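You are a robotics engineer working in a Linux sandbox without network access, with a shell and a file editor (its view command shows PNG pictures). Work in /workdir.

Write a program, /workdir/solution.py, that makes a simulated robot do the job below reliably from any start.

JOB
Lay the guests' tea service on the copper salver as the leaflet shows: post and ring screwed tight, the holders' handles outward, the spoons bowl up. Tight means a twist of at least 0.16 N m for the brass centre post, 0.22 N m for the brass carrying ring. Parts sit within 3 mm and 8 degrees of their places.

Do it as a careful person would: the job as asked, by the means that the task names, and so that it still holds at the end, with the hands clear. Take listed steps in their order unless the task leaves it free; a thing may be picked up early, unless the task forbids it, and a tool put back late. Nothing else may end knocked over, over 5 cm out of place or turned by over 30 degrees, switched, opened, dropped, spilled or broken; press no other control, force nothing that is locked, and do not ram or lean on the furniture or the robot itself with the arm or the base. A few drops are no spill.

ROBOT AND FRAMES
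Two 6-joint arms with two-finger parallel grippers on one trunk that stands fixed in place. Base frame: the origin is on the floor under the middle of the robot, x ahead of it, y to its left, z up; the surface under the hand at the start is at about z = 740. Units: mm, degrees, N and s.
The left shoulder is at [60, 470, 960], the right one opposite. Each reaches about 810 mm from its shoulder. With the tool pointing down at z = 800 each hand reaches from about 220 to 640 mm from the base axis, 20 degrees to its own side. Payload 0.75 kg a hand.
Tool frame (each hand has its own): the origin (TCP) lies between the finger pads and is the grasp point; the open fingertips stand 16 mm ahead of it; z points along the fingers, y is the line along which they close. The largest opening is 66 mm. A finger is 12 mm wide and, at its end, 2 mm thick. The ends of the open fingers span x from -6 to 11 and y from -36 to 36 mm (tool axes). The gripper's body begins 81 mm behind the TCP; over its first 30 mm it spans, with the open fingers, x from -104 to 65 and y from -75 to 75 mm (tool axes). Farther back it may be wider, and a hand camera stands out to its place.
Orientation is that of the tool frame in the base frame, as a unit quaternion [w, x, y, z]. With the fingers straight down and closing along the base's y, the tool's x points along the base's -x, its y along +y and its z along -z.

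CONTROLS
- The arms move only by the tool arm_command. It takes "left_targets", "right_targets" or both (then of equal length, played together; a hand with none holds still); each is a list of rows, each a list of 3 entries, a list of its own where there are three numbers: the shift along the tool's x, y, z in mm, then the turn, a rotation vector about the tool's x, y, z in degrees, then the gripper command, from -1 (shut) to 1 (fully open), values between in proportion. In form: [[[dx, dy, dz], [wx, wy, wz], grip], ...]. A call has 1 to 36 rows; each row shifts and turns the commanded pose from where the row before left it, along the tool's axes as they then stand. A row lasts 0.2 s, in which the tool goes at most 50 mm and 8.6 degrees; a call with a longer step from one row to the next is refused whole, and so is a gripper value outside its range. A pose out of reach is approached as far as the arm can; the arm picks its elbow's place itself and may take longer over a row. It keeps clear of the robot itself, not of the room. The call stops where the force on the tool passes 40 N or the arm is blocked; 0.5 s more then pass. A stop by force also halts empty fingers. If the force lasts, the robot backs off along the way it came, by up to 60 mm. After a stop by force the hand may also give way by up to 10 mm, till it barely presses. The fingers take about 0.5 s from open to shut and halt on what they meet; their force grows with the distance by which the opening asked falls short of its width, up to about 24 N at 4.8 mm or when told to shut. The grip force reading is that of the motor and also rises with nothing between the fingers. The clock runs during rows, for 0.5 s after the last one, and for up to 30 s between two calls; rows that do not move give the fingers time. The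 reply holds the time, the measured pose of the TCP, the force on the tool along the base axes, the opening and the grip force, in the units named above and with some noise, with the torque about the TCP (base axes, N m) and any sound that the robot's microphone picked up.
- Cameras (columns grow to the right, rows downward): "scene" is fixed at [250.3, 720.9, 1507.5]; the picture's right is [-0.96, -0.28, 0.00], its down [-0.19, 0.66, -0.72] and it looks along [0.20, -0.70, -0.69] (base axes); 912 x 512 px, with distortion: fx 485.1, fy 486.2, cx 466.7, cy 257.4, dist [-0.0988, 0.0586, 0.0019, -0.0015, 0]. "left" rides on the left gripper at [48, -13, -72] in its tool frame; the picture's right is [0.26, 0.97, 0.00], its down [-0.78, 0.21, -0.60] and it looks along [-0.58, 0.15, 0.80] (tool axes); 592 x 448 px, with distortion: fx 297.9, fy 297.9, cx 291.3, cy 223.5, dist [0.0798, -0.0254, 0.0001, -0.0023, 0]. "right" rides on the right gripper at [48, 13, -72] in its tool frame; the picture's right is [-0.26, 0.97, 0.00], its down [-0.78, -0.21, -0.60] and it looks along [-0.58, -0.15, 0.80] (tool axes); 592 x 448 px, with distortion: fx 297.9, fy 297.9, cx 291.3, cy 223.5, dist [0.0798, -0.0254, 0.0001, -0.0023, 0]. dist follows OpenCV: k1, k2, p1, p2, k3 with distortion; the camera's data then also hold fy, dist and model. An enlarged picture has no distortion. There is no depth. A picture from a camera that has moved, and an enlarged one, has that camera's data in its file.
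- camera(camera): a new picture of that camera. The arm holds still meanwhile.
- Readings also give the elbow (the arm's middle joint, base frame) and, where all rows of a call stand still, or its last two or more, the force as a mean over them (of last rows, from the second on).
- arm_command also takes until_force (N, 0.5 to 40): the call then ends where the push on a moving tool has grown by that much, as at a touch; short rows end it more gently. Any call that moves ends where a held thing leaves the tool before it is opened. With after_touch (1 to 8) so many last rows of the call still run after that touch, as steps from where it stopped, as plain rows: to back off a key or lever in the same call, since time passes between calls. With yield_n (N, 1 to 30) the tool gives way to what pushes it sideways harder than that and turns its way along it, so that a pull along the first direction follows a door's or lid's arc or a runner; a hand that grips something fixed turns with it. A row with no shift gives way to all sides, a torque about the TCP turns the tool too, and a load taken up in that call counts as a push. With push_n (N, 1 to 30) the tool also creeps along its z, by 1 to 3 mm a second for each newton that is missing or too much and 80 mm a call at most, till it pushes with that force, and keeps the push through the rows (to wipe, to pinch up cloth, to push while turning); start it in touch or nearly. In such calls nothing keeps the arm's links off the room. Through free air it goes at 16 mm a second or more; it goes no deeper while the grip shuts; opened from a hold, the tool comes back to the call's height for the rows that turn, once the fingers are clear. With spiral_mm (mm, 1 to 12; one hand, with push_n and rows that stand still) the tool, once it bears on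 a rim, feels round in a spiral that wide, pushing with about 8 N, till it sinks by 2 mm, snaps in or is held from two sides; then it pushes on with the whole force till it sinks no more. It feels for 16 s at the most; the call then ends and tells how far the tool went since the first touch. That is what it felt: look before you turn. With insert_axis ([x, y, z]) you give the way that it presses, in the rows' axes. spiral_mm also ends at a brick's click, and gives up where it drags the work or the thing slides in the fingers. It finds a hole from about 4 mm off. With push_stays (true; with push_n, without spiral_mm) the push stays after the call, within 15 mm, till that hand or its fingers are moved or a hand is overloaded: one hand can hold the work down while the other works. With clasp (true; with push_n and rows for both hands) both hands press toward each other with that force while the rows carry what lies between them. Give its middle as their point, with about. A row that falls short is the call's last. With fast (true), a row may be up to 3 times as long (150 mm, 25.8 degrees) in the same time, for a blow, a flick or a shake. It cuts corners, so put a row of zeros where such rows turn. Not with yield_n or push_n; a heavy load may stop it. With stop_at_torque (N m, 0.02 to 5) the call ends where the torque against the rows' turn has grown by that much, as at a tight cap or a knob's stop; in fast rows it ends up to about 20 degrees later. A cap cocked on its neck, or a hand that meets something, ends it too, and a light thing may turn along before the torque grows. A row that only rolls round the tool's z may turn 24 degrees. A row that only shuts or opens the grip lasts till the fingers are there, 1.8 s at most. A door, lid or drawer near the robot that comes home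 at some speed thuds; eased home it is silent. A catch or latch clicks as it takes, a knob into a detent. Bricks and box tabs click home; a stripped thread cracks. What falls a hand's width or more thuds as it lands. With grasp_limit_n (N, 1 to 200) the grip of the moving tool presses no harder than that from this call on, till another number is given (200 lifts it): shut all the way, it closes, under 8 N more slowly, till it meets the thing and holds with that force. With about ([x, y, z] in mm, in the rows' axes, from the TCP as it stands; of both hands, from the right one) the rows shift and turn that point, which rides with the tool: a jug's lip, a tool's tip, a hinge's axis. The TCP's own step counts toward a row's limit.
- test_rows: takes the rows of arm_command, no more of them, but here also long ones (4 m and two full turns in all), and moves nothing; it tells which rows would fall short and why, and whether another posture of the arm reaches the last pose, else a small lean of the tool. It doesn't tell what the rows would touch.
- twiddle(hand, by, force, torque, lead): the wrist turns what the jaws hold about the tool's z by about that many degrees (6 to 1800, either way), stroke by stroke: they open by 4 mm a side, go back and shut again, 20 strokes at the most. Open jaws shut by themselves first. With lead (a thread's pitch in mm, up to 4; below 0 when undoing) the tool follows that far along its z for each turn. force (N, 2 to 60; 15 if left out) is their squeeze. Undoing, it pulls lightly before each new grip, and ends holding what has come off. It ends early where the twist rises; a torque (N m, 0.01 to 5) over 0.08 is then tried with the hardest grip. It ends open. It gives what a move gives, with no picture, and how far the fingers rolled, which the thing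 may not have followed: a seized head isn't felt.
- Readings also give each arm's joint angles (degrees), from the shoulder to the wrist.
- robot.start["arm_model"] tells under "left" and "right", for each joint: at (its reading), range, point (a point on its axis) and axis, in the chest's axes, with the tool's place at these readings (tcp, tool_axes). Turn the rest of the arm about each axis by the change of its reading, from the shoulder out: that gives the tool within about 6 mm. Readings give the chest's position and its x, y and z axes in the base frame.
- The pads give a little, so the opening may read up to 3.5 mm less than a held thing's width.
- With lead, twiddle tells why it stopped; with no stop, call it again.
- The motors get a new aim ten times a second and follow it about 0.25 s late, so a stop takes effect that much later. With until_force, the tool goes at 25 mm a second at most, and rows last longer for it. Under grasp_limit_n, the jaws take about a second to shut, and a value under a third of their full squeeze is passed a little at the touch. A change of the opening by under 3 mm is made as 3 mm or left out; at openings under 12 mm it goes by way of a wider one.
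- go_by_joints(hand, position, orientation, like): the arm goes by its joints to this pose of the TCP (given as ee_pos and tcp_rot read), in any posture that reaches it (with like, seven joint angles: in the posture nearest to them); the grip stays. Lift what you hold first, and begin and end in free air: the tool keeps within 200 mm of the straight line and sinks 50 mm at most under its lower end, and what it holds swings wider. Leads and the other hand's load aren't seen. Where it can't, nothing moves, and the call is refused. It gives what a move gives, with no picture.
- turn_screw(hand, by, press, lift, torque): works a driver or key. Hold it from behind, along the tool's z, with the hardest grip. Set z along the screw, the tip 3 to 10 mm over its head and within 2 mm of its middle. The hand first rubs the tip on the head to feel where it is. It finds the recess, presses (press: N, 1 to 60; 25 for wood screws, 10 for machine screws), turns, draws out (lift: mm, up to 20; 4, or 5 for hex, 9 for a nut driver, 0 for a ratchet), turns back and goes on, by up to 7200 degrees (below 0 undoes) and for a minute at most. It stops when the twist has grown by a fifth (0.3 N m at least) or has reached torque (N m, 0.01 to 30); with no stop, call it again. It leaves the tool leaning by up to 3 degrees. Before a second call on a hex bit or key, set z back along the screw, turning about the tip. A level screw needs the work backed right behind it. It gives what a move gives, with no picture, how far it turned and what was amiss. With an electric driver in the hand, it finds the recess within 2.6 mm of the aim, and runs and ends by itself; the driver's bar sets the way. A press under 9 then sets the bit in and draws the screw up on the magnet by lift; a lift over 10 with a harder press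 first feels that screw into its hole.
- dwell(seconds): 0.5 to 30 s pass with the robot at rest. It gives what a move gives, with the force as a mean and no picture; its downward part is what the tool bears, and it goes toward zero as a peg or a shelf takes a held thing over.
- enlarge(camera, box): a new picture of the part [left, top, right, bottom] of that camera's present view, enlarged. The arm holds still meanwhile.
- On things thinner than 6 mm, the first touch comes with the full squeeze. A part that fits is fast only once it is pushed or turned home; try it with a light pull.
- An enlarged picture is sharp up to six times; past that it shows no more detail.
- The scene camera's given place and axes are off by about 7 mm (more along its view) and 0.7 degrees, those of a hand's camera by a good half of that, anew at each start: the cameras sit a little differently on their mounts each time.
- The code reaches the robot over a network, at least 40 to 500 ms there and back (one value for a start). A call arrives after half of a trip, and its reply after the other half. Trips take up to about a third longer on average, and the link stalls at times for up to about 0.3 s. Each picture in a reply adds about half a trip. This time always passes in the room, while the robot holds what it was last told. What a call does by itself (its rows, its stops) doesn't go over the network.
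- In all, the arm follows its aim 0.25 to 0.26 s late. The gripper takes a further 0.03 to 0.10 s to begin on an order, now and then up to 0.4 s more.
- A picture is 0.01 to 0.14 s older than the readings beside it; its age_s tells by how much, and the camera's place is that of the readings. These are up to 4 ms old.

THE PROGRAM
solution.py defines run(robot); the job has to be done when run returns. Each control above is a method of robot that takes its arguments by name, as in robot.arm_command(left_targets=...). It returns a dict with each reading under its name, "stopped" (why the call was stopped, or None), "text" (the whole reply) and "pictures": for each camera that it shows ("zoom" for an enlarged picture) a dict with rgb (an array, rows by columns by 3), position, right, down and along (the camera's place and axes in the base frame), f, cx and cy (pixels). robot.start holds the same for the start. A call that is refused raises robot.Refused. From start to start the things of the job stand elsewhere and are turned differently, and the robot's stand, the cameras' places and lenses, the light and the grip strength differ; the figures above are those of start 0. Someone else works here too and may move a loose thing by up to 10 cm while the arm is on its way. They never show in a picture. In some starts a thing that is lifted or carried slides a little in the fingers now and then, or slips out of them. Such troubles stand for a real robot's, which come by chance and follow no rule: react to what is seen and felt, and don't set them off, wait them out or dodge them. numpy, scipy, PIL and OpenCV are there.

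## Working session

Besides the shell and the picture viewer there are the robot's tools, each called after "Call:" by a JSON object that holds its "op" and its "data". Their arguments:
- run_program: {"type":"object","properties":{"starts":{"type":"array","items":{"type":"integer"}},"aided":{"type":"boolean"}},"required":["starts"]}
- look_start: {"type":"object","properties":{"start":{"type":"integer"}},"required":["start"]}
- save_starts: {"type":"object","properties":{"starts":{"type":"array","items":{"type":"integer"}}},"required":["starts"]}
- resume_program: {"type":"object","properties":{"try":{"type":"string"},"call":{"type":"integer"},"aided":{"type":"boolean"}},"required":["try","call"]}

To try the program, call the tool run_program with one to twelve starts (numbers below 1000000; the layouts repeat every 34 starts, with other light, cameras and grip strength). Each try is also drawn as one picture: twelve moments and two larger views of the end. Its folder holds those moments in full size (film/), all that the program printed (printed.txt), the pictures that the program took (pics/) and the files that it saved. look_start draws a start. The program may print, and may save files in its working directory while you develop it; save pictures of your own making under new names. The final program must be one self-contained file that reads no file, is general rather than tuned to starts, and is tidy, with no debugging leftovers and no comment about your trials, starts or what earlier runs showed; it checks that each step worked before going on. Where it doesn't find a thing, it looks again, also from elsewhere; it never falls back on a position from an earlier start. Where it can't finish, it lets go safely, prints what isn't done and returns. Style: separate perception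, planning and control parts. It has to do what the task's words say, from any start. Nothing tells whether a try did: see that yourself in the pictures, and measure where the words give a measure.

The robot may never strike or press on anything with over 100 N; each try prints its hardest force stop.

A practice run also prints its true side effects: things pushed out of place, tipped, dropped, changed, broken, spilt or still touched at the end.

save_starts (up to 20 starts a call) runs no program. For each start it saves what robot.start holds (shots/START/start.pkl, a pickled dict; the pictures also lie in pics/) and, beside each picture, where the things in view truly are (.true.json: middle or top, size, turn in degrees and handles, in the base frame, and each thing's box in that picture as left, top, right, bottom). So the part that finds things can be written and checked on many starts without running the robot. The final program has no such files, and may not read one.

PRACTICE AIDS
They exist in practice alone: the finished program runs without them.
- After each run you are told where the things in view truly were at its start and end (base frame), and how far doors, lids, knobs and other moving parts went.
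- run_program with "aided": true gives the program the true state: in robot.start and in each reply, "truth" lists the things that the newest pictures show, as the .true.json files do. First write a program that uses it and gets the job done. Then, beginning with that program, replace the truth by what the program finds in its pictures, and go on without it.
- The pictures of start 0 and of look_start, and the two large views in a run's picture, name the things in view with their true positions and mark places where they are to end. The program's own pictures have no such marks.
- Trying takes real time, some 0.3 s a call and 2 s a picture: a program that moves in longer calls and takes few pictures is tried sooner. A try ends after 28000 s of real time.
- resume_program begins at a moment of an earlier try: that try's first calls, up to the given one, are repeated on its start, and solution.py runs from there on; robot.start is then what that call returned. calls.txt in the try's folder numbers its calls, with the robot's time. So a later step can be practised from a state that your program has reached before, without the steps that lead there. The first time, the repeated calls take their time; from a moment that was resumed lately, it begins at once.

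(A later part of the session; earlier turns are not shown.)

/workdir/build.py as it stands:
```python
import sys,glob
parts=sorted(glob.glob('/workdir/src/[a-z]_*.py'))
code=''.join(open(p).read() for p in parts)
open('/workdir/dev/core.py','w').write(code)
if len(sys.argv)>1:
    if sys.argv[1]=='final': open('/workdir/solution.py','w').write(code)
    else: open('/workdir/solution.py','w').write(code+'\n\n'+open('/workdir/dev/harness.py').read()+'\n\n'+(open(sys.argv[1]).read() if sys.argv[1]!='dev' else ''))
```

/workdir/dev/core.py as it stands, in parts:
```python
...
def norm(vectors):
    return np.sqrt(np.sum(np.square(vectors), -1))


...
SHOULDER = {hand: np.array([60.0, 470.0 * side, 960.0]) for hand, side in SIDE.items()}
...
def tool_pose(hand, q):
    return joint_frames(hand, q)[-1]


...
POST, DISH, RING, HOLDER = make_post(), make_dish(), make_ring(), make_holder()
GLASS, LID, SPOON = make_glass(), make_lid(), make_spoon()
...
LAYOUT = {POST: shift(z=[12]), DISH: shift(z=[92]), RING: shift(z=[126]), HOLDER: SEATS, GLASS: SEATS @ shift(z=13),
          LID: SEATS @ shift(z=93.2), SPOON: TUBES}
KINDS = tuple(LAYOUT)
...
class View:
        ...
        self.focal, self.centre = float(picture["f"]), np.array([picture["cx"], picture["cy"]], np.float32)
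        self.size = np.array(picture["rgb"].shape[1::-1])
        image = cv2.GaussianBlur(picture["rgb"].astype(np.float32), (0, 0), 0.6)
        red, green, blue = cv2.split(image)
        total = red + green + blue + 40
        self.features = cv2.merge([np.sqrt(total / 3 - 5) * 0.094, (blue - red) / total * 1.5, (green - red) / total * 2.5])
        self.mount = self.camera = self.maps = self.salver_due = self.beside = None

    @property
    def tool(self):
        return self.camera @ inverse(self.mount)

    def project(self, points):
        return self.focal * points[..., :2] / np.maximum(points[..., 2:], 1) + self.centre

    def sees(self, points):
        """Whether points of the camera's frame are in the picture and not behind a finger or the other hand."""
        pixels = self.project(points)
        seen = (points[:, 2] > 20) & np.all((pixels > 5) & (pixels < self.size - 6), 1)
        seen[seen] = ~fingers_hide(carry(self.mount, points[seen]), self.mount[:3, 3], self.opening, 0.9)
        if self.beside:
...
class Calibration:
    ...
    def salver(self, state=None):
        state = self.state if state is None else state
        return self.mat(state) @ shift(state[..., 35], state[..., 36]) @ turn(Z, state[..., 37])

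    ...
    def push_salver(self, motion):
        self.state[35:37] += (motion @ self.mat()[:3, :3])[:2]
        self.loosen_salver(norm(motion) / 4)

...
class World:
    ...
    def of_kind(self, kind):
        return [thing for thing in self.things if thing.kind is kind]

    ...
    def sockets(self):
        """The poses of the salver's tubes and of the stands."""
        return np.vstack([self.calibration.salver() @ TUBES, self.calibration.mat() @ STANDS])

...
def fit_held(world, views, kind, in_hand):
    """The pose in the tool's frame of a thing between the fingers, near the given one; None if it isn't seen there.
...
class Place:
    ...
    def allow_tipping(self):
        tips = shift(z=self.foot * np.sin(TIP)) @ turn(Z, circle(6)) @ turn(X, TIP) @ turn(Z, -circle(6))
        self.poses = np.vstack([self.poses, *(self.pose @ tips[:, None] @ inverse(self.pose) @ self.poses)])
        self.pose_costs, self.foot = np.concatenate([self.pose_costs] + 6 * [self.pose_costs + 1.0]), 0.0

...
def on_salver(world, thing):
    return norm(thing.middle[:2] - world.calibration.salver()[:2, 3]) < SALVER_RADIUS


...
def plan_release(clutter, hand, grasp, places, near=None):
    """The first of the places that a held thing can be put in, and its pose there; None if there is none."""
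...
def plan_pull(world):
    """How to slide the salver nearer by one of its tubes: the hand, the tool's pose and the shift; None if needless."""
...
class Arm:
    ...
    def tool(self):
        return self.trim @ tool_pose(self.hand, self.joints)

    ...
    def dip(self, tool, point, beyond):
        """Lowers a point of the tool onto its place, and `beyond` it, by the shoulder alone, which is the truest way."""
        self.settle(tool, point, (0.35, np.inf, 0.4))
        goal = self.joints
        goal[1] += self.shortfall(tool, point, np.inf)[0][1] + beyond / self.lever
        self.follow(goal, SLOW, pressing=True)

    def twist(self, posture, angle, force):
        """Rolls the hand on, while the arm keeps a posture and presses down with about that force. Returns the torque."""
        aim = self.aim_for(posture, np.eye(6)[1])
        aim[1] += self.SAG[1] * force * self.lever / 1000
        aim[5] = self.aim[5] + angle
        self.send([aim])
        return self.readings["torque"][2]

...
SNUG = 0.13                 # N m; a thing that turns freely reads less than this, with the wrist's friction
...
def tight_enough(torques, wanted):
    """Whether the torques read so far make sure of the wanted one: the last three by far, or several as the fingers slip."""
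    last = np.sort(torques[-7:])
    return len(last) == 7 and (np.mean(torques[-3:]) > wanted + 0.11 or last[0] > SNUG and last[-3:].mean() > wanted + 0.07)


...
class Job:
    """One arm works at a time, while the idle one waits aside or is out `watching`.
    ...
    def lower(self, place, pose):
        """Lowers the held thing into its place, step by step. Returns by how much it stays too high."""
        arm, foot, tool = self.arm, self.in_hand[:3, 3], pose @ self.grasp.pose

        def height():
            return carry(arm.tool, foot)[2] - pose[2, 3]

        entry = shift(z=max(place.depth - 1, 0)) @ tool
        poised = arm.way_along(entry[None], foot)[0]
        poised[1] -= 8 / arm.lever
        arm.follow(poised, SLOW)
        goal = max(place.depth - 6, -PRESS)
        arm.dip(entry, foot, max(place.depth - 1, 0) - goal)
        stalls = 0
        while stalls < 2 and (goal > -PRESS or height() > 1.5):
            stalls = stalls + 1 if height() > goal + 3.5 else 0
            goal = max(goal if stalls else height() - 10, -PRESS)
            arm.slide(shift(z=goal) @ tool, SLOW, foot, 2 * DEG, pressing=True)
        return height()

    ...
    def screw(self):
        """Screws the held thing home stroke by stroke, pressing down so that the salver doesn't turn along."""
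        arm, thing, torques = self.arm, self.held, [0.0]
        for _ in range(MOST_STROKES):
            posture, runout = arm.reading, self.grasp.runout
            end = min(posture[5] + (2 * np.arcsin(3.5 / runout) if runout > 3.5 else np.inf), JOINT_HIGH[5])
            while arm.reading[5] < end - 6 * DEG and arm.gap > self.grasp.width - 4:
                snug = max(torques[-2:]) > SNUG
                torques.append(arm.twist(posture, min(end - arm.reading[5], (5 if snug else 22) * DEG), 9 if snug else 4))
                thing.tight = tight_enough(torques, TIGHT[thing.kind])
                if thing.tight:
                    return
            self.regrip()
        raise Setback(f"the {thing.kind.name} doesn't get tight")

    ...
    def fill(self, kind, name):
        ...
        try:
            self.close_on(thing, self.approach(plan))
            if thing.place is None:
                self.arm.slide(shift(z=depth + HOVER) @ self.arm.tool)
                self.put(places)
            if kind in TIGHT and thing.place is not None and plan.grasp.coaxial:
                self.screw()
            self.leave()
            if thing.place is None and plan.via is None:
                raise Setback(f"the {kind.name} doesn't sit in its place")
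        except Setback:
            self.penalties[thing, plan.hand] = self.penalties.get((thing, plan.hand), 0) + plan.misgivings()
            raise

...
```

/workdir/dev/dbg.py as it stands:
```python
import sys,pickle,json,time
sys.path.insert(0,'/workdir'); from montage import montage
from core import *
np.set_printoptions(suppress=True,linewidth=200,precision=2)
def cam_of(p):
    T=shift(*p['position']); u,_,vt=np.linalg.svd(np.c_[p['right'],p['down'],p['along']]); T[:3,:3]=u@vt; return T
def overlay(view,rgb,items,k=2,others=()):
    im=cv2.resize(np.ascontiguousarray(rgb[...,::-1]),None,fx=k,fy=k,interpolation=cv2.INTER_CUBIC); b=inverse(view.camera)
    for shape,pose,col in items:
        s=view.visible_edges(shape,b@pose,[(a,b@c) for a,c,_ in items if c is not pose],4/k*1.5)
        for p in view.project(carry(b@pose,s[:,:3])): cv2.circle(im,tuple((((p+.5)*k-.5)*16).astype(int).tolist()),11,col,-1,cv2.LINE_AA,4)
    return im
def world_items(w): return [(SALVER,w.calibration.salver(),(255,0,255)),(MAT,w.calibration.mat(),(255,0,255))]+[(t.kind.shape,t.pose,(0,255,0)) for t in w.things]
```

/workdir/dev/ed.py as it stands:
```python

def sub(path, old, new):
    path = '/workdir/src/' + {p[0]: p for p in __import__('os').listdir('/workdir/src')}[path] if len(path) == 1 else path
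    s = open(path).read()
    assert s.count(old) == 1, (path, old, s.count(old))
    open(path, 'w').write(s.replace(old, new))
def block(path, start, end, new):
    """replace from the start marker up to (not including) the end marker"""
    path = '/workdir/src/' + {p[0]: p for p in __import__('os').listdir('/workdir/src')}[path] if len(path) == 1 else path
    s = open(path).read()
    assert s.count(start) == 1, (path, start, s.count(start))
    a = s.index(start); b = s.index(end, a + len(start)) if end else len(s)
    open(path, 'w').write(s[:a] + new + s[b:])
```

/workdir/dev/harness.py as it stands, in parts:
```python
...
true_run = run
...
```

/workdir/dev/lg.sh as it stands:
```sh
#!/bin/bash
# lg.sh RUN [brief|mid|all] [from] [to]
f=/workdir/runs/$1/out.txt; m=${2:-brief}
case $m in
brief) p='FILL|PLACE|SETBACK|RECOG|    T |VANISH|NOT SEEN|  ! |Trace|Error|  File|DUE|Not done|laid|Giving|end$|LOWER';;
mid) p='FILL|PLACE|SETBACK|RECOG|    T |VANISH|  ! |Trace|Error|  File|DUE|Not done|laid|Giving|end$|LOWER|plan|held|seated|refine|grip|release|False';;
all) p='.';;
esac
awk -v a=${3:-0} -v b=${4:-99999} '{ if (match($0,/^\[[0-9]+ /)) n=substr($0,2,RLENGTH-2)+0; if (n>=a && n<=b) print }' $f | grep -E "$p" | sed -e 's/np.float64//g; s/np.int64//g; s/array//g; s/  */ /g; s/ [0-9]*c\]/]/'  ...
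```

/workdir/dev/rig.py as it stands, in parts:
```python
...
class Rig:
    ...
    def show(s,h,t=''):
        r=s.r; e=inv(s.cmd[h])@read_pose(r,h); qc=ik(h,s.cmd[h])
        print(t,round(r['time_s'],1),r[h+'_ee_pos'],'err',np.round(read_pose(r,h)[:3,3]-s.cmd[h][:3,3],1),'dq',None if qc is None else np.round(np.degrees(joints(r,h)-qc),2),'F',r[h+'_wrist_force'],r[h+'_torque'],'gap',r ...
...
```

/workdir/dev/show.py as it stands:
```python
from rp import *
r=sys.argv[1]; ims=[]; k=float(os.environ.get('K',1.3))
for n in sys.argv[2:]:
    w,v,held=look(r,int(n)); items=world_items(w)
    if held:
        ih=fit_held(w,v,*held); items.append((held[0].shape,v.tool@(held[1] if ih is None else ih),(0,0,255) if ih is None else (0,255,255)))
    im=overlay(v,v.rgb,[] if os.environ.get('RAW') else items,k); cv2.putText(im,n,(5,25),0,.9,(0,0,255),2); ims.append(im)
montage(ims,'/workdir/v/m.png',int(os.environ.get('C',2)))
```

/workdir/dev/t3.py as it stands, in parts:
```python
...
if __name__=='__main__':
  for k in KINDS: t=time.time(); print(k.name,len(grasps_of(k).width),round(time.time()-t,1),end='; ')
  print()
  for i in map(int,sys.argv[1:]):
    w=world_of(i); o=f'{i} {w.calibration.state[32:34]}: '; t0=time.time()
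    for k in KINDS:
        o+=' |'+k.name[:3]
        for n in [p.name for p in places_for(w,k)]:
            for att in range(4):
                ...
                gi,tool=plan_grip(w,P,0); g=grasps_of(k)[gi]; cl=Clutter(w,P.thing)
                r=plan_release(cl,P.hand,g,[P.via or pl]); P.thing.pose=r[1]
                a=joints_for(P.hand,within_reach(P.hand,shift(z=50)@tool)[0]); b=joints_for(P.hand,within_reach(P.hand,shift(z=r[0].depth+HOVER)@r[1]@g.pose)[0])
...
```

```bash
cd /workdir/dev; python3 - <<'E'
from ed import *
sub('e','''    @property
    def lever(self):
        """How far out from the shoulder the tool is."""
        return norm((self.tool[:3, 3] - SHOULDER[self.hand])[:2])
''','''    def lever(self, joints):
        """How far out from the shoulder the tool is in a posture."""
        return norm((tool_pose(self.hand, joints)[:3, 3] - SHOULDER[self.hand])[:2])
''')
sub('e','beyond / self.lever','beyond / self.lever(goal)')
sub('e','force * self.lever / 1000','force * self.lever(posture) / 1000')
sub('f','8 / arm.lever','8 / arm.lever(poised)')
sub('f','self.held, [0.0]\n','self.held, [0.0] * 7\n')
sub('f','max(torques[-2:]) > SNUG','max(torques[-4:]) > SNUG')
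sub('f','return len(last) == 7 and (np.mean(torques[-3:]) > wanted + 0.11 or last[0] > SNUG and last[-3:].mean() > wanted + 0.07)','return np.mean(torques[-3:]) > wanted + 0.11 or last[0] > SNUG and last[-3:].mean() > wanted + 0.07')
sub('/workdir/dev/t3.py',"""t0=time.time()
""","""t0=time.time()
    pp=plan_pull(w)
    if pp: o+=f'pull {pp[2].round()}'; w.calibration.push_salver(pp[2])
""")
sub('/workdir/dev/show.py','fit_held(w,v,*held)','fit_held(w,[v],*held)')
E
cd ..; python3 build.py; python3 build.py dev; cd dev; (python3 t3.py 0 23 15 1 11 3 > /tmp/a.txt 2>&1 &  python3 t3.py 25 21 24 18 5 2 > /tmp/b.txt 2>&1; wait); cat /tmp/a.txt /tmp/b.txt
```

```text
post 38 0.0; dish 25 0.0; ring 394 0.2; holder 1858 1.5; glass 51 0.0; lid 71 0.0; spoon 222 0.1; 
0 [485.  70.]: pull [-36.  13.   0.] |pos 0R2.8(w28,30°) |dis 0L0.6(w18,35°) |rin 0R2.9(w7,35°) |hol 0L3.3(w3,15°) 3L2.8(w3,40°) 1L0.6(w56,15°) 2L0.4(w56,10°) |gla 0L0.8(w57,10°) 3L0.5(w57,10°) 1L0.0(w57,0°) 2L0.0(w57,0°) |lid 0R0.7(w13,50°) 3R0.2(w13,15°) 1R2.6(w13,60°) 2R0.2(w13,20°) |spo 0R~7.4(w5,50°) 0R~13.1(w5,55°) 0L4.5(w5,20°) 1R9.8(w5,30°) 3R2.1(w5,40°) 2L1.4(w5,5°) 39 s
23 [435.  20.]: pull [-33.  19.   0.] |pos 0R2.7(w28,15°) |dis 0R0.3(w18,15°) |rin 0R5.1(w40,55°) |hol 0L3.2(w3,15°) 3L4.2(w3,35°) 2L0.4(w56,10°) 1L0.6(w56,15°) |gla 0L0.7(w57,10°) 3L0.8(w57,10°) 2L0.0(w57,0°) 1L0.0(w57,0°) |lid 0R0.3(w13,30°) 3R0.0(w13,0°) 2R0.0(w13,5°) 1R0.6(w13,40°) |spo 0R~7.7(w5,20°) 0L1.3(w5,0°) 1R2.0(w5,20°) 3R1.1(w5,15°) 2R1.0(w5,5°) 41 s
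15 [535. 170.]: pull [-37.   7.   0.] |pos 0L3.8(w28,55°) |dis 0L0.3(w18,15°) |rin 0L5.1(w40,55°) |hol 0L3.0(w3,15°) 3L0.8(w56,25°) 1L0.6(w56,10°) 2L0.8(w56,15°) |gla 0L0.3(w57,5°) 3L0.1(w57,0°) 1L0.4(w57,10°) 2L1.2(w42,55°) |lid 0L0.6(w13,25°) 3R0.6(w13,45°) 1R~4.1(w13,0°) 1L0.1(w13,10°) 2R0.7(w13,50°) |spo 0R~10.8(w5,55°) 0R~9.9(w5,60°) 0L4.3(w5,55°) 1R~9.8(w5,60°) 1R~8.7(w5,60°) 1R~9.8(w5,60°) 1R~8.7(w5,60°) 3R~9.8(w5,60°) 3R~8.7(w5,60°) 3R~9.8(w5,60°) 3R~8.7(w5,60°) 2R3.8(w5,55°) 55 s
1 [485. 120.]:  |pos 0R3.1(w28,45°) |dis 0L0.4(w18,10°) |rin 0L8.3(w40,60°) |hol 0L3.3(w3,50°) 3L2.8(w3,40°) 1L0.6(w56,10°) 2L0.4(w56,10°) |gla 0L1.0(w57,10°) 3L0.4(w57,10°) 1L0.0(w57,0°) 2L0.0(w57,0°) |lid 0L2.1(w13,50°) 3R0.3(w13,30°) 1R~4.1(w13,5°) 1L0.1(w13,10°) 2R0.4(w13,35°) |spo 0L4.1(w5,50°) 1R~8.2(w5,50°) 1R~14.1(w5,45°) 1L7.3(w5,50°) 3R10.6(w19,68°) 2L1.3(w5,0°) 42 s
Traceback (most recent call last):
  File "/workdir/dev/t3.py", line 33, in <module>
    th=[t for t in w.of_kind(k) if t.place is None]; P=plan_transfer(w,th,pl,{},np.inf) or plan_transfer(w,th,pl,{},CLOSE_COST)
                                                       ~~~~~~~~~~~~~^^^^^^^^^^^^^^^^^^^
  File "/workdir/dev/core.py", line 1525, in plan_transfer
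    kind = things[0].kind
           ~~~~~~^^^
IndexError: list index out of range
post 38 0.0; dish 25 0.0; ring 394 0.2; holder 1858 1.5; glass 51 0.0; lid 71 0.0; spoon 222 0.1; 
25 [435.  20.]: pull [-33.  19.   0.] |pos 0R2.7(w28,15°) |dis 0R0.3(w18,15°) |rin 0R5.3(w40,68°) |hol 0L3.2(w3,15°) 3L4.2(w3,35°) 2L0.4(w56,10°) 1L0.6(w56,15°) |gla 0L0.7(w57,10°) 3L0.8(w57,10°) 2L0.0(w57,0°) 1L0.0(w57,0°) |lid 0R0.3(w13,30°) 3R0.0(w13,0°) 2R0.0(w13,5°) 1R0.6(w13,40°) |spo 0R~7.7(w5,20°) 0L1.3(w5,0°) 1R2.0(w5,20°) 3R1.1(w5,15°) 2R1.0(w5,5°) 42 s
21 [485.  70.]: pull [-36.  13.   0.] |pos 0R2.8(w28,30°) |dis 0L0.6(w18,35°) |rin 0R5.5(w40,68°) |hol 0L3.0(w3,20°) 3L2.8(w3,40°) 1L0.3(w56,20°) 2L0.6(w56,15°) |gla 0L0.8(w57,10°) 3L0.5(w57,10°) 1L0.0(w57,0°) 2L0.3(w57,5°) |lid 0R0.7(w13,50°) 3R0.2(w13,15°) 1R2.0(w13,60°) 2R0.2(w13,20°) |spo 0R~7.4(w5,50°) 0R~13.1(w5,55°) 0L4.5(w5,20°) 1R9.8(w5,30°) 3R2.1(w5,40°) 2L1.5(w5,5°) 39 s
24 [535. 170.]: pull [-37.   7.   0.] |pos 0L3.8(w28,55°) |dis 0L0.2(w18,10°) |rin 0L3.2(w40,35°) |hol 0L3.0(w3,15°) 3L1.0(w56,15°) 1L0.6(w56,10°) 2L0.8(w56,15°) |gla 0L0.3(w57,5°) 3L0.1(w57,0°) 1L0.0(w57,0°) 2L0.4(w57,10°) |lid 0L0.5(w13,40°) 3R0.6(w13,45°) 1R~4.2(w13,10°) 1L0.1(w13,10°) 2R0.7(w13,50°) |spo 0R~10.8(w5,55°) 0R~9.9(w5,60°) 0L4.3(w5,55°) 1R~9.8(w5,60°) 1R~8.7(w5,60°) 1R~9.8(w5,60°) 1R~8.7(w5,60°) 3R~9.8(w5,60°) 3R~8.7(w5,60°) 3R~9.8(w5,60°) 3R~8.7(w5,60°) 2R3.8(w5,55°) 54 s
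18 [435.  70.]:  |pos 0R2.8(w28,25°) |dis 0L0.4(w18,25°) |rin 0R3.0(w7,30°) |hol 0L3.1(w3,15°) 3L2.8(w3,40°) 2L0.4(w56,20°) 1L0.6(w56,15°) |gla 0L0.7(w57,10°) 3L0.5(w57,10°) 2L0.0(w57,0°) 1L3.3(w42,68°) |lid 0R0.6(w13,45°) 3R0.1(w13,10°) 2R0.2(w13,15°) 1R1.6(w13,60°) |spo 0L4.0(w5,50°) 1R5.6(w5,30°) 3R1.8(w5,30°) 2R1.3(w5,15°) 32 s
5 [385.  70.]:  |pos 0R2.7(w28,15°) |dis 0L0.4(w18,20°) |rin 0R5.9(w40,76°) |hol 0L0.9(w56,10°) 3L2.1(w56,15°) 2L0.4(w56,10°) 1L0.6(w56,15°) |gla 0L0.0(w57,0°) 3L0.1(w57,5°) 2L0.0(w57,0°) 1L~10.7(w42,108°) 1L1.2(w42,60°) |lid 0R0.4(w13,35°) 3R0.0(w13,0°) 2R0.1(w13,10°) 1R1.1(w13,50°) |spo 0L2.2(w5,40°) 1R2.7(w5,25°) 3R1.4(w5,20°) 2R1.0(w5,0°) 33 s
2 [385. 120.]:  |pos 0R2.8(w28,30°) |dis 0L0.1(w18,0°) |rin 0L3.0(w40,20°) |hol 3L0.8(w56,10°) 0L0.4(w56,10°) 2L0.7(w56,15°) 1L0.4(w56,30°) |gla 3L0.0(w57,0°) 0L0.0(w57,0°) 2L0.0(w57,0°) 1L1.1(w57,35°) |lid 3R0.2(w13,15°) 0R0.6(w13,45°) 2R0.2(w13,20°) 1R~4.0(w13,0°) 1L0.0(w13,0°) |spo 0L1.7(w5,35°) 1L2.3(w5,40°) 3R1.7(w5,40°) 2R1.2(w5,5°) 20 s
```

```bash
cd /workdir/dev; python3 - <<'E'
from ed import *
sub('f','''            if thing.place is None and plan.via is None:
                raise''','''            if plan.via:
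                thing.place = None
            elif thing.place is None:
                raise''')
t='/workdir/dev/t3.py'
sub(t,"th=[t for t in w.of_kind(k) if t.place is None]; P=","th=[t for t in w.of_kind(k) if t.place is None]; th=[t for t in th if on_salver(w,t)] or th\n                if not th: o+=' nothing'; break\n                P=")
sub(t,"r=plan_release(cl,P.hand,g,[P.via or pl]); P.thing.pose=r[1]","sock=lambda p:('T0 T1 T2 T3 S0 S1 S2 S3'.split()[norm(w.sockets()[:,:2,3]-p[:2,3]).argmin()])\n                if P.tipping: pl.allow_tipping()\n                r=plan_release(cl,P.hand,g,[P.via or pl]); o+=(' '+sock(P.thing.pose)+'>'+sock(r[1]) if k is SPOON else ''); P.thing.pose=r[1]")
sub(t,"    for k in KINDS:\n        o+=","    for k in KINDS:\n        if os.environ.get('ONLY') and k.name not in os.environ['ONLY']:\n            for n,(t,p) in enumerate(zip(w.of_kind(k),w.calibration.salver()@LAYOUT[k])): t.pose,t.place=p,n\n            continue\n        o+=")
E
cd ..; python3 build.py; cd dev; export ONLY=spoon; (python3 t3.py 0 23 15 1 11 3 > /tmp/a.txt 2>&1 &  python3 t3.py 18 7 19 5 2 13 > /tmp/b.txt 2>&1; wait); cat /tmp/a.txt /tmp/b.txt
```

```text
post 38 0.0; dish 25 0.0; ring 394 0.2; holder 1858 1.6; glass 51 0.0; lid 71 0.0; spoon 222 0.1; 
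0 [485.  70.]: pull [-36.  13.   0.] |spo S0>T2 0R~7.2(w5,50°) T2>T0 0L1.4(w5,5°) S1>T2 1R~7.0(w5,40°) T2>T1 1L1.5(w5,10°) S2>T3 3R2.6(w5,40°) S3>T2 2R1.6(w5,30°) 12 s
23 [435.  20.]: pull [-33.  19.   0.] |spo S0>T1 0R~7.7(w5,20°) T1>T0 0L1.3(w5,0°) S1>T1 1R2.0(w5,20°) S2>T3 3R1.1(w5,15°) S3>T2 2R1.0(w5,5°) 10 s
15 [535. 170.]: pull [-37.   7.   0.] |spo S2>T2 0R~10.8(w5,55°) T2>T0 0L1.4(w5,5°) S1>T2 1R~10.5(w5,60°) T2>T1 1L1.4(w5,5°) S0>T2 3L~9.3(w5,55°) T2>T3 3L2.0(w5,15°) S3>T2 2R2.3(w5,55°) 12 s
1 [485. 120.]:  |spo S0>T0 0L4.1(w5,50°) S1>T2 1R~8.2(w5,50°) T2>T1 1L1.4(w5,5°) S2>T2 3R~8.7(w5,45°) T2>T3 3L3.1(w5,20°) S3>T2 2R1.7(w5,35°) 10 s
11 [485. 170.]:  |spo S1>T0 0L7.1(w5,60°) S2>T1 1L7.3(w5,60°) S0>T2 3L~7.1(w5,45°) T2>T3 3L1.6(w5,15°) S3>T2 2R1.9(w5,45°) 5 s
3 [485. 220.]:  |spo S2>T0 0L6.1(w5,55°) S1>T1 1L4.6(w5,50°) S3>T2 3R~6.5(w5,45°) T2>T3 3L1.4(w5,10°) S0>T2 2L2.6(w5,35°) 5 s
post 38 0.0; dish 25 0.0; ring 394 0.2; holder 1858 1.6; glass 51 0.0; lid 71 0.0; spoon 222 0.1; 
18 [435.  70.]:  |spo S0>T0 0L4.0(w5,50°) S1>T1 1R4.3(w5,35°) S2>T3 3R1.8(w5,30°) S3>T2 2R1.3(w5,15°) 7 s
7 [435. 120.]:  |spo S0>T0 0L2.3(w5,40°) S1>T1 1L3.2(w5,55°) S2>T3 3R2.1(w5,45°) S3>T2 2R1.4(w5,25°) 6 s
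19 [435. 170.]:  |spo S1>T0 0L2.8(w5,50°) S0>T1 1L2.0(w5,35°) S2>T3 3R3.6(w5,60°) S3>T2 2R1.6(w5,30°) 5 s
5 [385.  70.]:  |spo S0>T0 0L2.2(w5,40°) S1>T1 1R2.7(w5,25°) S2>T3 3R1.4(w5,25°) S3>T2 2R1.0(w5,5°) 8 s
2 [385. 120.]:  |spo S0>T0 0L1.7(w5,35°) S1>T1 1L2.3(w5,40°) S2>T3 3R1.7(w5,40°) S3>T2 2R1.2(w5,5°) 8 s
13 [385. 170.]:  |spo S1>T0 0L1.7(w5,40°) S0>T1 1L1.6(w5,25°) S2>T3 3R2.1(w5,45°) S3>T2 2R1.4(w5,20°) 8 s
```

```bash
cd /workdir; cat > dev/x30.py <<'E'

def main(robot):
    due = Job.due
    Job.due = lambda self: [s for s in due(self) if s[0] in (POST, SPOON)]
    true_run(robot)
E
python3 build.py dev/x30.py
```

```text
(no output)
```

Call:
{"op": "run_program", "data": {"starts": [0,3,24]}}

```text
start 0: the program ran to its end; ended at 781 s after 450 calls; force stops 0; side effects: none; picture: runs/028_start0/film.png
truly, at the start (base frame, mm): copper service salver middle [485.0, 70.0, 774.0], turned -90.0 degrees; copper sugar dish middle [383.0, -135.0, 769.0], turned -90.0 degrees; copper glass holder middle [366.0, 277.0, 774.0], turned 90.0 degrees; blue-rimmed tea glass middle [352.0, 373.0, 795.0], turned -81.0 degrees; copper glass lid middle [366.0, -248.0, 770.0], turned -90.0 degrees; guest spoon middle [627.0, -65.0, 804.0], turned -90.0 degrees; copper glass holder middle [452.0, 277.0, 774.0], turned 90.0 degrees; blue-rimmed tea glass middle [452.0, 385.0, 795.0], turned -90.0 degrees; copper glass lid middle [607.0, -323.0, 758.0], turned 92.0 degrees; guest spoon middle [627.0, -107.0, 804.0], turned -90.0 degrees; copper glass holder middle [538.0, 277.0, 774.0], turned 90.0 degrees; blue-rimmed tea glass middle [538.0, 385.0, 795.0], turned -90.0 degrees; copper glass lid middle [534.0, -326.0, 758.0], turned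 93.0 degrees; guest spoon middle [627.0, -149.0, 804.0], turned -90.0 degrees; copper glass holder middle [624.0, 277.0, 774.0], turned 90.0 degrees; blue-rimmed tea glass middle [624.0, 385.0, 795.0], turned -90.0 degrees
truly, at the end (base frame, mm): copper service salver middle [457.0, 88.0, 774.0], turned -88.0 degrees; copper sugar dish middle [381.0, -135.0, 769.0], turned -90.0 degrees; copper glass holder middle [365.0, 277.0, 774.0], turned 90.0 degrees; blue-rimmed tea glass middle [352.0, 373.0, 795.0], turned -81.0 degrees; copper glass lid middle [363.0, -248.0, 770.0], turned -90.0 degrees; guest spoon middle [523.0, 159.0, 808.0], turned 132.0 degrees; copper glass holder middle [451.0, 276.0, 774.0], turned 90.0 degrees; blue-rimmed tea glass middle [452.0, 384.0, 795.0], turned -90.0 degrees; copper glass lid middle [607.0, -323.0, 758.0], turned 92.0 degrees; guest spoon middle [390.0, 149.0, 808.0], turned -141.0 degrees; copper glass holder middle [537.0, 276.0, 774.0], turned 90.0 degrees; blue-rimmed tea glass middle [538.0, 384.0, 795.0], turned -90.0 degrees; copper glass lid middle [534.0, -326.0, 758.0], turned 93.0 degrees; guest spoon middle [524.0, 26.0, 808.0], turned -133.0 degrees; copper glass holder middle [623.0, 275.0, 774.0], turned 90.0 degrees; blue-rimmed tea glass middle [624.0, 384.0, 795.0], turned -90.0 degrees

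start 3: the program ran to its end; ended at 683 s after 389 calls; force stops 2, the hardest at 40 N; side effects: none; picture: runs/028_start3/film.png
truly, at the start (base frame, mm): copper service salver middle [485.0, 220.0, 774.0], turned -90.0 degrees; copper sugar dish middle [339.0, 22.0, 769.0], turned 74.0 degrees; copper glass holder middle [366.0, 427.0, 774.0], turned 90.0 degrees; blue-rimmed tea glass middle [332.0, 669.0, 765.0], turned 11.0 degrees; copper glass lid middle [380.0, -106.0, 770.0], turned 13.0 degrees; guest spoon middle [627.0, 85.0, 804.0], turned -90.0 degrees; copper glass holder middle [452.0, 427.0, 774.0], turned 90.0 degrees; blue-rimmed tea glass middle [452.0, 535.0, 795.0], turned -90.0 degrees; copper glass lid middle [493.0, -181.0, 758.0], turned -81.0 degrees; guest spoon middle [627.0, 43.0, 804.0], turned -90.0 degrees; copper glass holder middle [538.0, 427.0, 774.0], turned 90.0 degrees; blue-rimmed tea glass middle [538.0, 535.0, 795.0], turned -90.0 degrees; copper glass lid middle [538.0, -98.0, 770.0], turned -90.0 degrees; guest spoon middle [627.0, 1.0, 804.0], turned -90.0 degrees; copper glass holder middle [624.0, 427.0, 774.0], turned 90.0 degrees; blue-rimmed tea glass middle [624.0, 535.0, 795.0], turned -90.0 degrees
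truly, at the end (base frame, mm): copper service salver middle [465.0, 233.0, 774.0], turned -94.0 degrees; copper sugar dish middle [303.0, 47.0, 769.0], turned 70.0 degrees; copper glass holder middle [355.0, 449.0, 774.0], turned 86.0 degrees; blue-rimmed tea glass middle [332.0, 669.0, 765.0], turned 11.0 degrees; copper glass lid middle [336.0, -83.0, 770.0], turned 9.0 degrees; guest spoon middle [594.0, 92.0, 804.0], turned -94.0 degrees; copper glass holder middle [441.0, 444.0, 774.0], turned 86.0 degrees; blue-rimmed tea glass middle [448.0, 552.0, 795.0], turned -94.0 degrees; copper glass lid middle [493.0, -181.0, 758.0], turned -81.0 degrees; guest spoon middle [401.0, 306.0, 808.0], turned 43.0 degrees; copper glass holder middle [527.0, 439.0, 774.0], turned 86.0 degrees; blue-rimmed tea glass middle [533.0, 547.0, 795.0], turned -94.0 degrees; copper glass lid middle [495.0, -85.0, 770.0], turned -93.0 degrees; guest spoon middle [530.0, 292.0, 808.0], turned -75.0 degrees; copper glass holder middle [612.0, 433.0, 774.0], turned 86.0 degrees; blue-rimmed tea glass middle [619.0, 541.0, 795.0], turned -94.0 degrees

start 24: the program ran to its end; ended at 528 s after 289 calls; force stops 6, the hardest at 40 N; side effects: none; picture: runs/028_start24/film.png
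truly, at the start (base frame, mm): copper service salver middle [535.0, 170.0, 774.0], turned -90.0 degrees; copper sugar dish middle [400.0, -25.0, 769.0], turned 115.0 degrees; copper glass holder middle [416.0, 377.0, 774.0], turned 90.0 degrees; blue-rimmed tea glass middle [413.0, 564.0, 783.0], turned 18.0 degrees; copper glass lid middle [411.0, -138.0, 770.0], turned 155.0 degrees; guest spoon middle [677.0, 35.0, 804.0], turned -90.0 degrees; copper glass holder middle [502.0, 377.0, 774.0], turned 90.0 degrees; blue-rimmed tea glass middle [502.0, 485.0, 795.0], turned -90.0 degrees; copper glass lid middle [502.0, -148.0, 770.0], turned -90.0 degrees; guest spoon middle [677.0, -7.0, 804.0], turned -90.0 degrees; copper glass holder middle [588.0, 377.0, 774.0], turned 90.0 degrees; blue-rimmed tea glass middle [588.0, 485.0, 795.0], turned -90.0 degrees; copper glass lid middle [625.0, -241.0, 758.0], turned -174.0 degrees; guest spoon middle [677.0, -49.0, 804.0], turned -90.0 degrees; copper glass holder middle [674.0, 377.0, 774.0], turned 90.0 degrees; blue-rimmed tea glass middle [674.0, 485.0, 795.0], turned -90.0 degrees
truly, at the end (base frame, mm): copper service salver middle [508.0, 181.0, 774.0], turned -87.0 degrees; copper sugar dish middle [400.0, -25.0, 769.0], turned 115.0 degrees; copper glass holder middle [416.0, 377.0, 774.0], turned 90.0 degrees; blue-rimmed tea glass middle [413.0, 564.0, 783.0], turned 18.0 degrees; copper glass lid middle [411.0, -138.0, 770.0], turned 155.0 degrees; guest spoon middle [677.0, 35.0, 804.0], turned -90.0 degrees; copper glass holder middle [502.0, 377.0, 774.0], turned 90.0 degrees; blue-rimmed tea glass middle [502.0, 485.0, 795.0], turned -90.0 degrees; copper glass lid middle [502.0, -148.0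, 770.0], turned -90.0 degrees; guest spoon middle [443.0, 128.0, 758.0], turned -127.0 degrees; copper glass holder middle [588.0, 377.0, 774.0], turned 90.0 degrees; blue-rimmed tea glass middle [588.0, 485.0, 795.0], turned -90.0 degrees; copper glass lid middle [625.0, -241.0, 758.0], turned -174.0 degrees; guest spoon middle [677.0, -49.0, 804.0], turned -90.0 degrees; copper glass holder middle [674.0, 377.0, 774.0], turned 90.0 degrees; blue-rimmed tea glass middle [674.0, 485.0, 795.0], turned -90.0 degrees
```

```bash
cd /workdir; for s in 0 3 24; do echo == $s; W=190 dev/lg.sh 028_start$s brief | grep -v "    T "; done
```

```text
== 0
[51 113s] PLACE spoon None off [ 4.4 -101. -4.5] tilt 6.1 yaw 43
[51 113s] PLACE spoon None off [ -25.3 -130.7 -4.8] tilt 6.1 yaw 43
[51 113s] PLACE spoon None off [ -54.7 -160.1 -4.9] tilt 6.1 yaw 46
[51 113s] PLACE spoon None off [ -84.6 -190. -4.6] tilt 6.3 yaw 44
[51 113s] RECOGNISE [-200. -445.] [262. 485.] False 21 views; missing [] 
 T spoon [625. -67. 804.] t6 None 
 T spoon [ 625. -109. 803.] t6 None 
 T spoon [ 625. -150. 803.] t6 None 
 T spoon [ 625. -193. 804.] t6 None 
 T holder [452. 263. 773.] t1 None 
 T holder [624. 262. 773.] t0 None 
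 T holder [537. 263. 773.] t1 None 
 T holder [367. 264. 773.] t0 None 
 T dish [ 382. -135. 769.] t0 None 
 T lid [ 532. -327. 758.] t0 None 
 T lid [ 623. -250. 770.] t0 None 
 T lid [ 605. -325. 758.] t0 None 
 T lid [ 365. -250. 770.] t0 None 
 T glass [453. 382. 796.] t0 None 
 T glass [539. 382. 796.] t0 None 
 T glass [625. 381. 795.] t0 None 
 T glass [353. 371. 795.] t0 None 
 T post [ 556. -131. 814.] t0 None 
 T ring [466. -97. 759.] t99 None
[61 153s] FILL post 0
[94 206s] LOWER short 4.7
[99 212s] PLACE post 0 off [0.8 1. 4. ] tilt 0.1 yaw 142
[99 212s] FILL post 0
[219 353s] PLACE post 0 off [ 0.5 0.3 -2.8] tilt 0.2 yaw 130
[219 353s] FILL spoon 0
[249 407s] LOWER short -0.1
[254 412s] PLACE spoon 1 off [-0.2 0. 0. ] tilt 0.2 yaw -165
[254 412s] FILL spoon 0
[291 479s] LOWER short 2.0
[296 483s] PLACE spoon 0 off [-1.4 -3.7 -0.1] tilt 4.7 yaw 177
[296 483s] FILL spoon 1
[308 511s] held spoon NOT SEEN sup 0.33 [[15.0, 41.0]] gap 4.0
[324 541s] LOWER short -1.7
[329 546s] PLACE spoon 1 off [-0.1 3.6 -0.2] tilt 4.6 yaw 175
[329 546s] FILL spoon 3
[362 601s] LOWER short -0.2
[367 606s] SETBACK the spoon isn't where it was
[381 641s] PLACE spoon 3 off [ 0.2 5.4 -0.4] tilt 5.8 yaw -1
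[381 641s] RECOGNISE [ -37.53 -124.51] [122.47 35.49] True 4 views; missing [] 
 T spoon [523. 28. 808.] t6 3
[381 641s] FILL spoon 2
[387 658s] SETBACK the spoon isn't where it was
[395 674s] PLACE spoon None off [ -93.9 -218.9 -4.8] tilt 5.3 yaw 34
[395 674s] RECOGNISE [ 60.18 -341.21] [ 220.18 -181.21] True 3 views; missing [] 
 T spoon [ 624. -194. 803.] t5 None
[395 674s] FILL spoon 2
[428 730s] LOWER short -1.0
[433 735s] PLACE spoon 2 off [ 2.3 -2.6 -0.1] tilt 3.6 yaw -147
[433 735s] FILL inspect
[449 771s] PLACE post 0 off [-0.4 -0.1 0.3] tilt 0.4 yaw 130
[449 771s] PLACE spoon 0 off [-0.3 -3.5 -0.5] tilt 5.9 yaw 174
[449 771s] PLACE spoon 1 off [ 0.3 3.3 -0.6] tilt 3.9 yaw 176
[449 771s] PLACE spoon 3 off [-0.1 4.7 -1.1] tilt 6.8 yaw -7
[449 771s] PLACE spoon 2 off [ 0.4 -3.2 -0.9] tilt 3.9 yaw -162
The service is laid.
[450 781s] end
== 3
[49 113s] PLACE spoon None off [ 3.6 -101.1 -4.3] tilt 4.5 yaw 43
[49 113s] PLACE spoon None off [ -26.2 -130.2 -4.5] tilt 5.5 yaw 38
[49 113s] PLACE spoon None off [ -56. -160.3 -4.6] tilt 5.6 yaw 48
[49 113s] PLACE spoon None off [ -85.4 -189.5 -4.1] tilt 5.5 yaw 48
[49 113s] RECOGNISE [-200. -445.] [262. 485.] False 20 views; missing [] 
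 T spoon [629. 84. 804.] t4 None 
 T spoon [629. 43. 804.] t6 None 
 T spoon [629. 0. 804.] t6 None 
 T spoon [629. -41. 804.] t5 None 
 T holder [540. 414. 773.] t0 None 
 T holder [455. 414. 774.] t0 None 
 T holder [369. 414. 773.] t0 None 
 T holder [628. 415. 773.] t0 None 
 T dish [342. 22. 769.] t0 None 
 T lid [ 384. -106. 771.] t0 None 
 T lid [ 497. -181. 758.] t0 None 
 T lid [541. -98. 771.] t0 None 
 T lid [627. -98. 770.] t0 None 
 T glass [454. 533. 794.] t0 None 
 T glass [627. 533. 795.] t0 None 
 T glass [541. 533. 795.] t0 None 
 T post [561. 20. 818.] t1 None 
 T ring [457. 30. 759.] t99 None 
 T glass [336. 668. 766.] t86 None
[49 113s] FILL post 0
[72 177s] LOWER short 5.1
[77 182s] PLACE post 0 off [-0.4 -1.7 3.6] tilt 0.3 yaw 2
[77 182s] FILL post 0
[201 320s] PLACE post 0 off [-0. 0.6 0.1] tilt 0.6 yaw 13
[201 320s] FILL spoon 0
[215 345s] held spoon NOT SEEN sup 0.45 [[9.0, 16.0]] gap 3.4
[231 385s] LOWER short -2.9
[236 389s] SETBACK the spoon isn't where it was
[244 412s] PLACE spoon 0 off [ 0.8 0.9 -0.2] tilt 1.2 yaw -11
[244 412s] RECOGNISE [ -8.58 -17.7 ] [151.42 142.3 ] True 3 views; missing [] 
 T spoon [558. 283. 808.] t1 0
[244 412s] FILL spoon 1
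[271 450s] held spoon NOT SEEN sup 0.37 [[8.0, 19.0]] gap 3.8
[286 482s] LOWER short 0.0
[291 487s] SETBACK the spoon isn't where it was
[300 509s] PLACE spoon 1 off [1.3 2.4 0.4] tilt 2.9 yaw 179
[300 509s] RECOGNISE [-139.71 -16.95] [ 20.29 143.05] True 3 views; missing [] 
 T spoon [428. 282. 809.] t3 1
[300 509s] FILL spoon 3
[310 530s] ! arm_command stopped in row 6 (left hand): the force on the tool passed its limit at 40 N (the readings are from after the stop); the commanded pose is now the measured one ['sto
[310 530s] SETBACK the left arm was stopped: stopped in row 6 (left hand): the force on the tool passed its limit at 40 N (the readings are from after the stop); the commanded pose is now th
[313 532s] ! arm_command stopped in row 4 (left hand): the force on the tool passed its limit at 40 N (the readings are from after the stop); the commanded pose is now the measured one ['sto
[313 532s] SETBACK the left arm was stopped: stopped in row 4 (left hand): the force on the tool passed its limit at 40 N (the readings are from after the stop); the commanded pose is now th
[342 582s] LOWER short -1.7
[347 586s] PLACE spoon 2 off [ 2.6 -3.1 -0.3] tilt 5.3 yaw -80
[347 586s] FILL spoon 3
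[352 601s] SETBACK the salver isn't where it was
[355 607s] FILL spoon 3
[357 613s] SETBACK the spoon isn't where it was
[360 620s] SETBACK the salver isn't where it was
[365 633s] SETBACK the salver isn't where it was
[370 644s] SETBACK the salver isn't where it was
[375 654s] SETBACK the salver isn't where it was
[380 664s] SETBACK the salver isn't where it was
[385 674s] SETBACK the salver isn't where it was
Not done: 1 x spoon
[389 683s] end
== 24
[51 118s] PLACE spoon None off [ 4.4 -101.3 -4.7] tilt 5.5 yaw 40
[51 118s] PLACE spoon None off [ -25.1 -130.8 -4.5] tilt 4.8 yaw 53
[51 118s] PLACE spoon None off [ -54.7 -160.5 -3.8] tilt 4.4 yaw 44
[51 118s] PLACE spoon None off [ -84.6 -190.6 -4.1] tilt 4.3 yaw 60
[51 118s] RECOGNISE [-200. -445.] [262. 485.] False 20 views; missing [] 
 T spoon [673. 35. 803.] t5 None 
 T spoon [673. -7. 804.] t5 None 
 T spoon [673. -49. 804.] t4 None 
 T spoon [673. -91. 804.] t4 None 
 T holder [500. 364. 773.] t0 None 
 T holder [586. 364. 773.] t0 None 
 T holder [673. 363. 773.] t0 None 
 T holder [414. 364. 773.] t0 None 
 T dish [397. -24. 769.] t0 None 
 T lid [ 499. -147. 771.] t0 None 
 T lid [ 622. -241. 758.] t0 None 
 T lid [ 408. -137. 771.] t0 None 
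 T lid [ 544. -221. 759.] t0 None 
 T glass [409. 563. 783.] t0 None 
 T glass [672. 483. 795.] t0 None 
 T glass [500. 484. 795.] t0 None 
 T glass [586. 483. 795.] t0 None 
 T post [604. -30. 814.] t0 None 
 T ring [505. -12. 759.] t99 None
[62 157s] FILL post 0
[73 179s] ! arm_command stopped in row 5 (left hand): the force on the tool passed its limit at 40 N (the readings are from after the stop); the commanded pose is now the measured one ['stop
[73 179s] SETBACK the left arm was stopped: stopped in row 5 (left hand): the force on the tool passed its limit at 40 N (the readings are from after the stop); the commanded pose is now the
[77 185s] ! arm_command stopped in row 4 (left hand): the force on the tool passed its limit at 40 N (the readings are from after the stop); the commanded pose is now the measured one ['stop
[77 185s] SETBACK the left arm was stopped: stopped in row 4 (left hand): the force on the tool passed its limit at 40 N (the readings are from after the stop); the commanded pose is now the
[80 188s] ! arm_command stopped in row 5 (left hand): the force on the tool passed its limit at 40 N (the readings are from after the stop); the commanded pose is now the measured one ['stop
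[80 188s] SETBACK the left arm was stopped: stopped in row 5 (left hand): the force on the tool passed its limit at 40 N (the readings are from after the stop); the commanded pose is now the
[84 194s] ! arm_command stopped in row 5 (left hand): the force on the tool passed its limit at 40 N (the readings are from after the stop); the commanded pose is now the measured one ['stop
[84 194s] SETBACK the left arm was stopped: stopped in row 5 (left hand): the force on the tool passed its limit at 40 N (the readings are from after the stop); the commanded pose is now the
[87 198s] ! arm_command stopped in row 5 (left hand): the force on the tool passed its limit at 40 N (the readings are from after the stop); the commanded pose is now the measured one ['stop
[87 198s] SETBACK the left arm was stopped: stopped in row 5 (left hand): the force on the tool passed its limit at 40 N (the readings are from after the stop); the commanded pose is now the
[90 202s] ! arm_command stopped in row 4 (left hand): the force on the tool passed its limit at 40 N (the readings are from after the stop); the commanded pose is now the measured one ['stop
[90 202s] SETBACK the left arm was stopped: stopped in row 4 (left hand): the force on the tool passed its limit at 40 N (the readings are from after the stop); the commanded pose is now the
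[103 224s] LOWER short -1.9
[108 230s] PLACE post None off [-109. -131.6 -12.6] tilt 0.2 yaw 105
[108 230s] FILL post 0
[132 274s] LOWER short 5.1
[242 417s] PLACE post 0 off [-0. 0.1 -2.5] tilt 0.3 yaw -149
[242 417s] FILL spoon 0
[254 453s] held spoon NOT SEEN sup 0.35 [[11.0, 27.0]] gap 3.2
[272 486s] LOWER short -2.1
[277 492s] SETBACK the spoon isn't where it was
[288 520s] RECOGNISE [-170.7 -138.63] [-10.7 21.37] True 4 views; missing [] 
 T spoon [440. 128. 759.] t90 None
[288 520s] FILL spoon 0
[288 520s] SETBACK there is no spoon to be had
[288 520s] FILL spoon 0
[288 520s] SETBACK there is no spoon to be had
[288 520s] FILL spoon 0
[288 520s] SETBACK there is no spoon to be had
[288 520s] FILL spoon 0
[288 520s] SETBACK there is no spoon to be had
[288 520s] FILL spoon 0
[288 520s] SETBACK there is no spoon to be had
[288 520s] FILL spoon 0
[288 520s] SETBACK there is no spoon to be had
[288 520s] FILL spoon 0
[288 520s] SETBACK there is no spoon to be had
[288 520s] FILL spoon 0
[288 520s] SETBACK there is no spoon to be had
[288 520s] FILL spoon 0
[288 520s] SETBACK there is no spoon to be had
Not done: 4 x spoon
[289 528s] end
```

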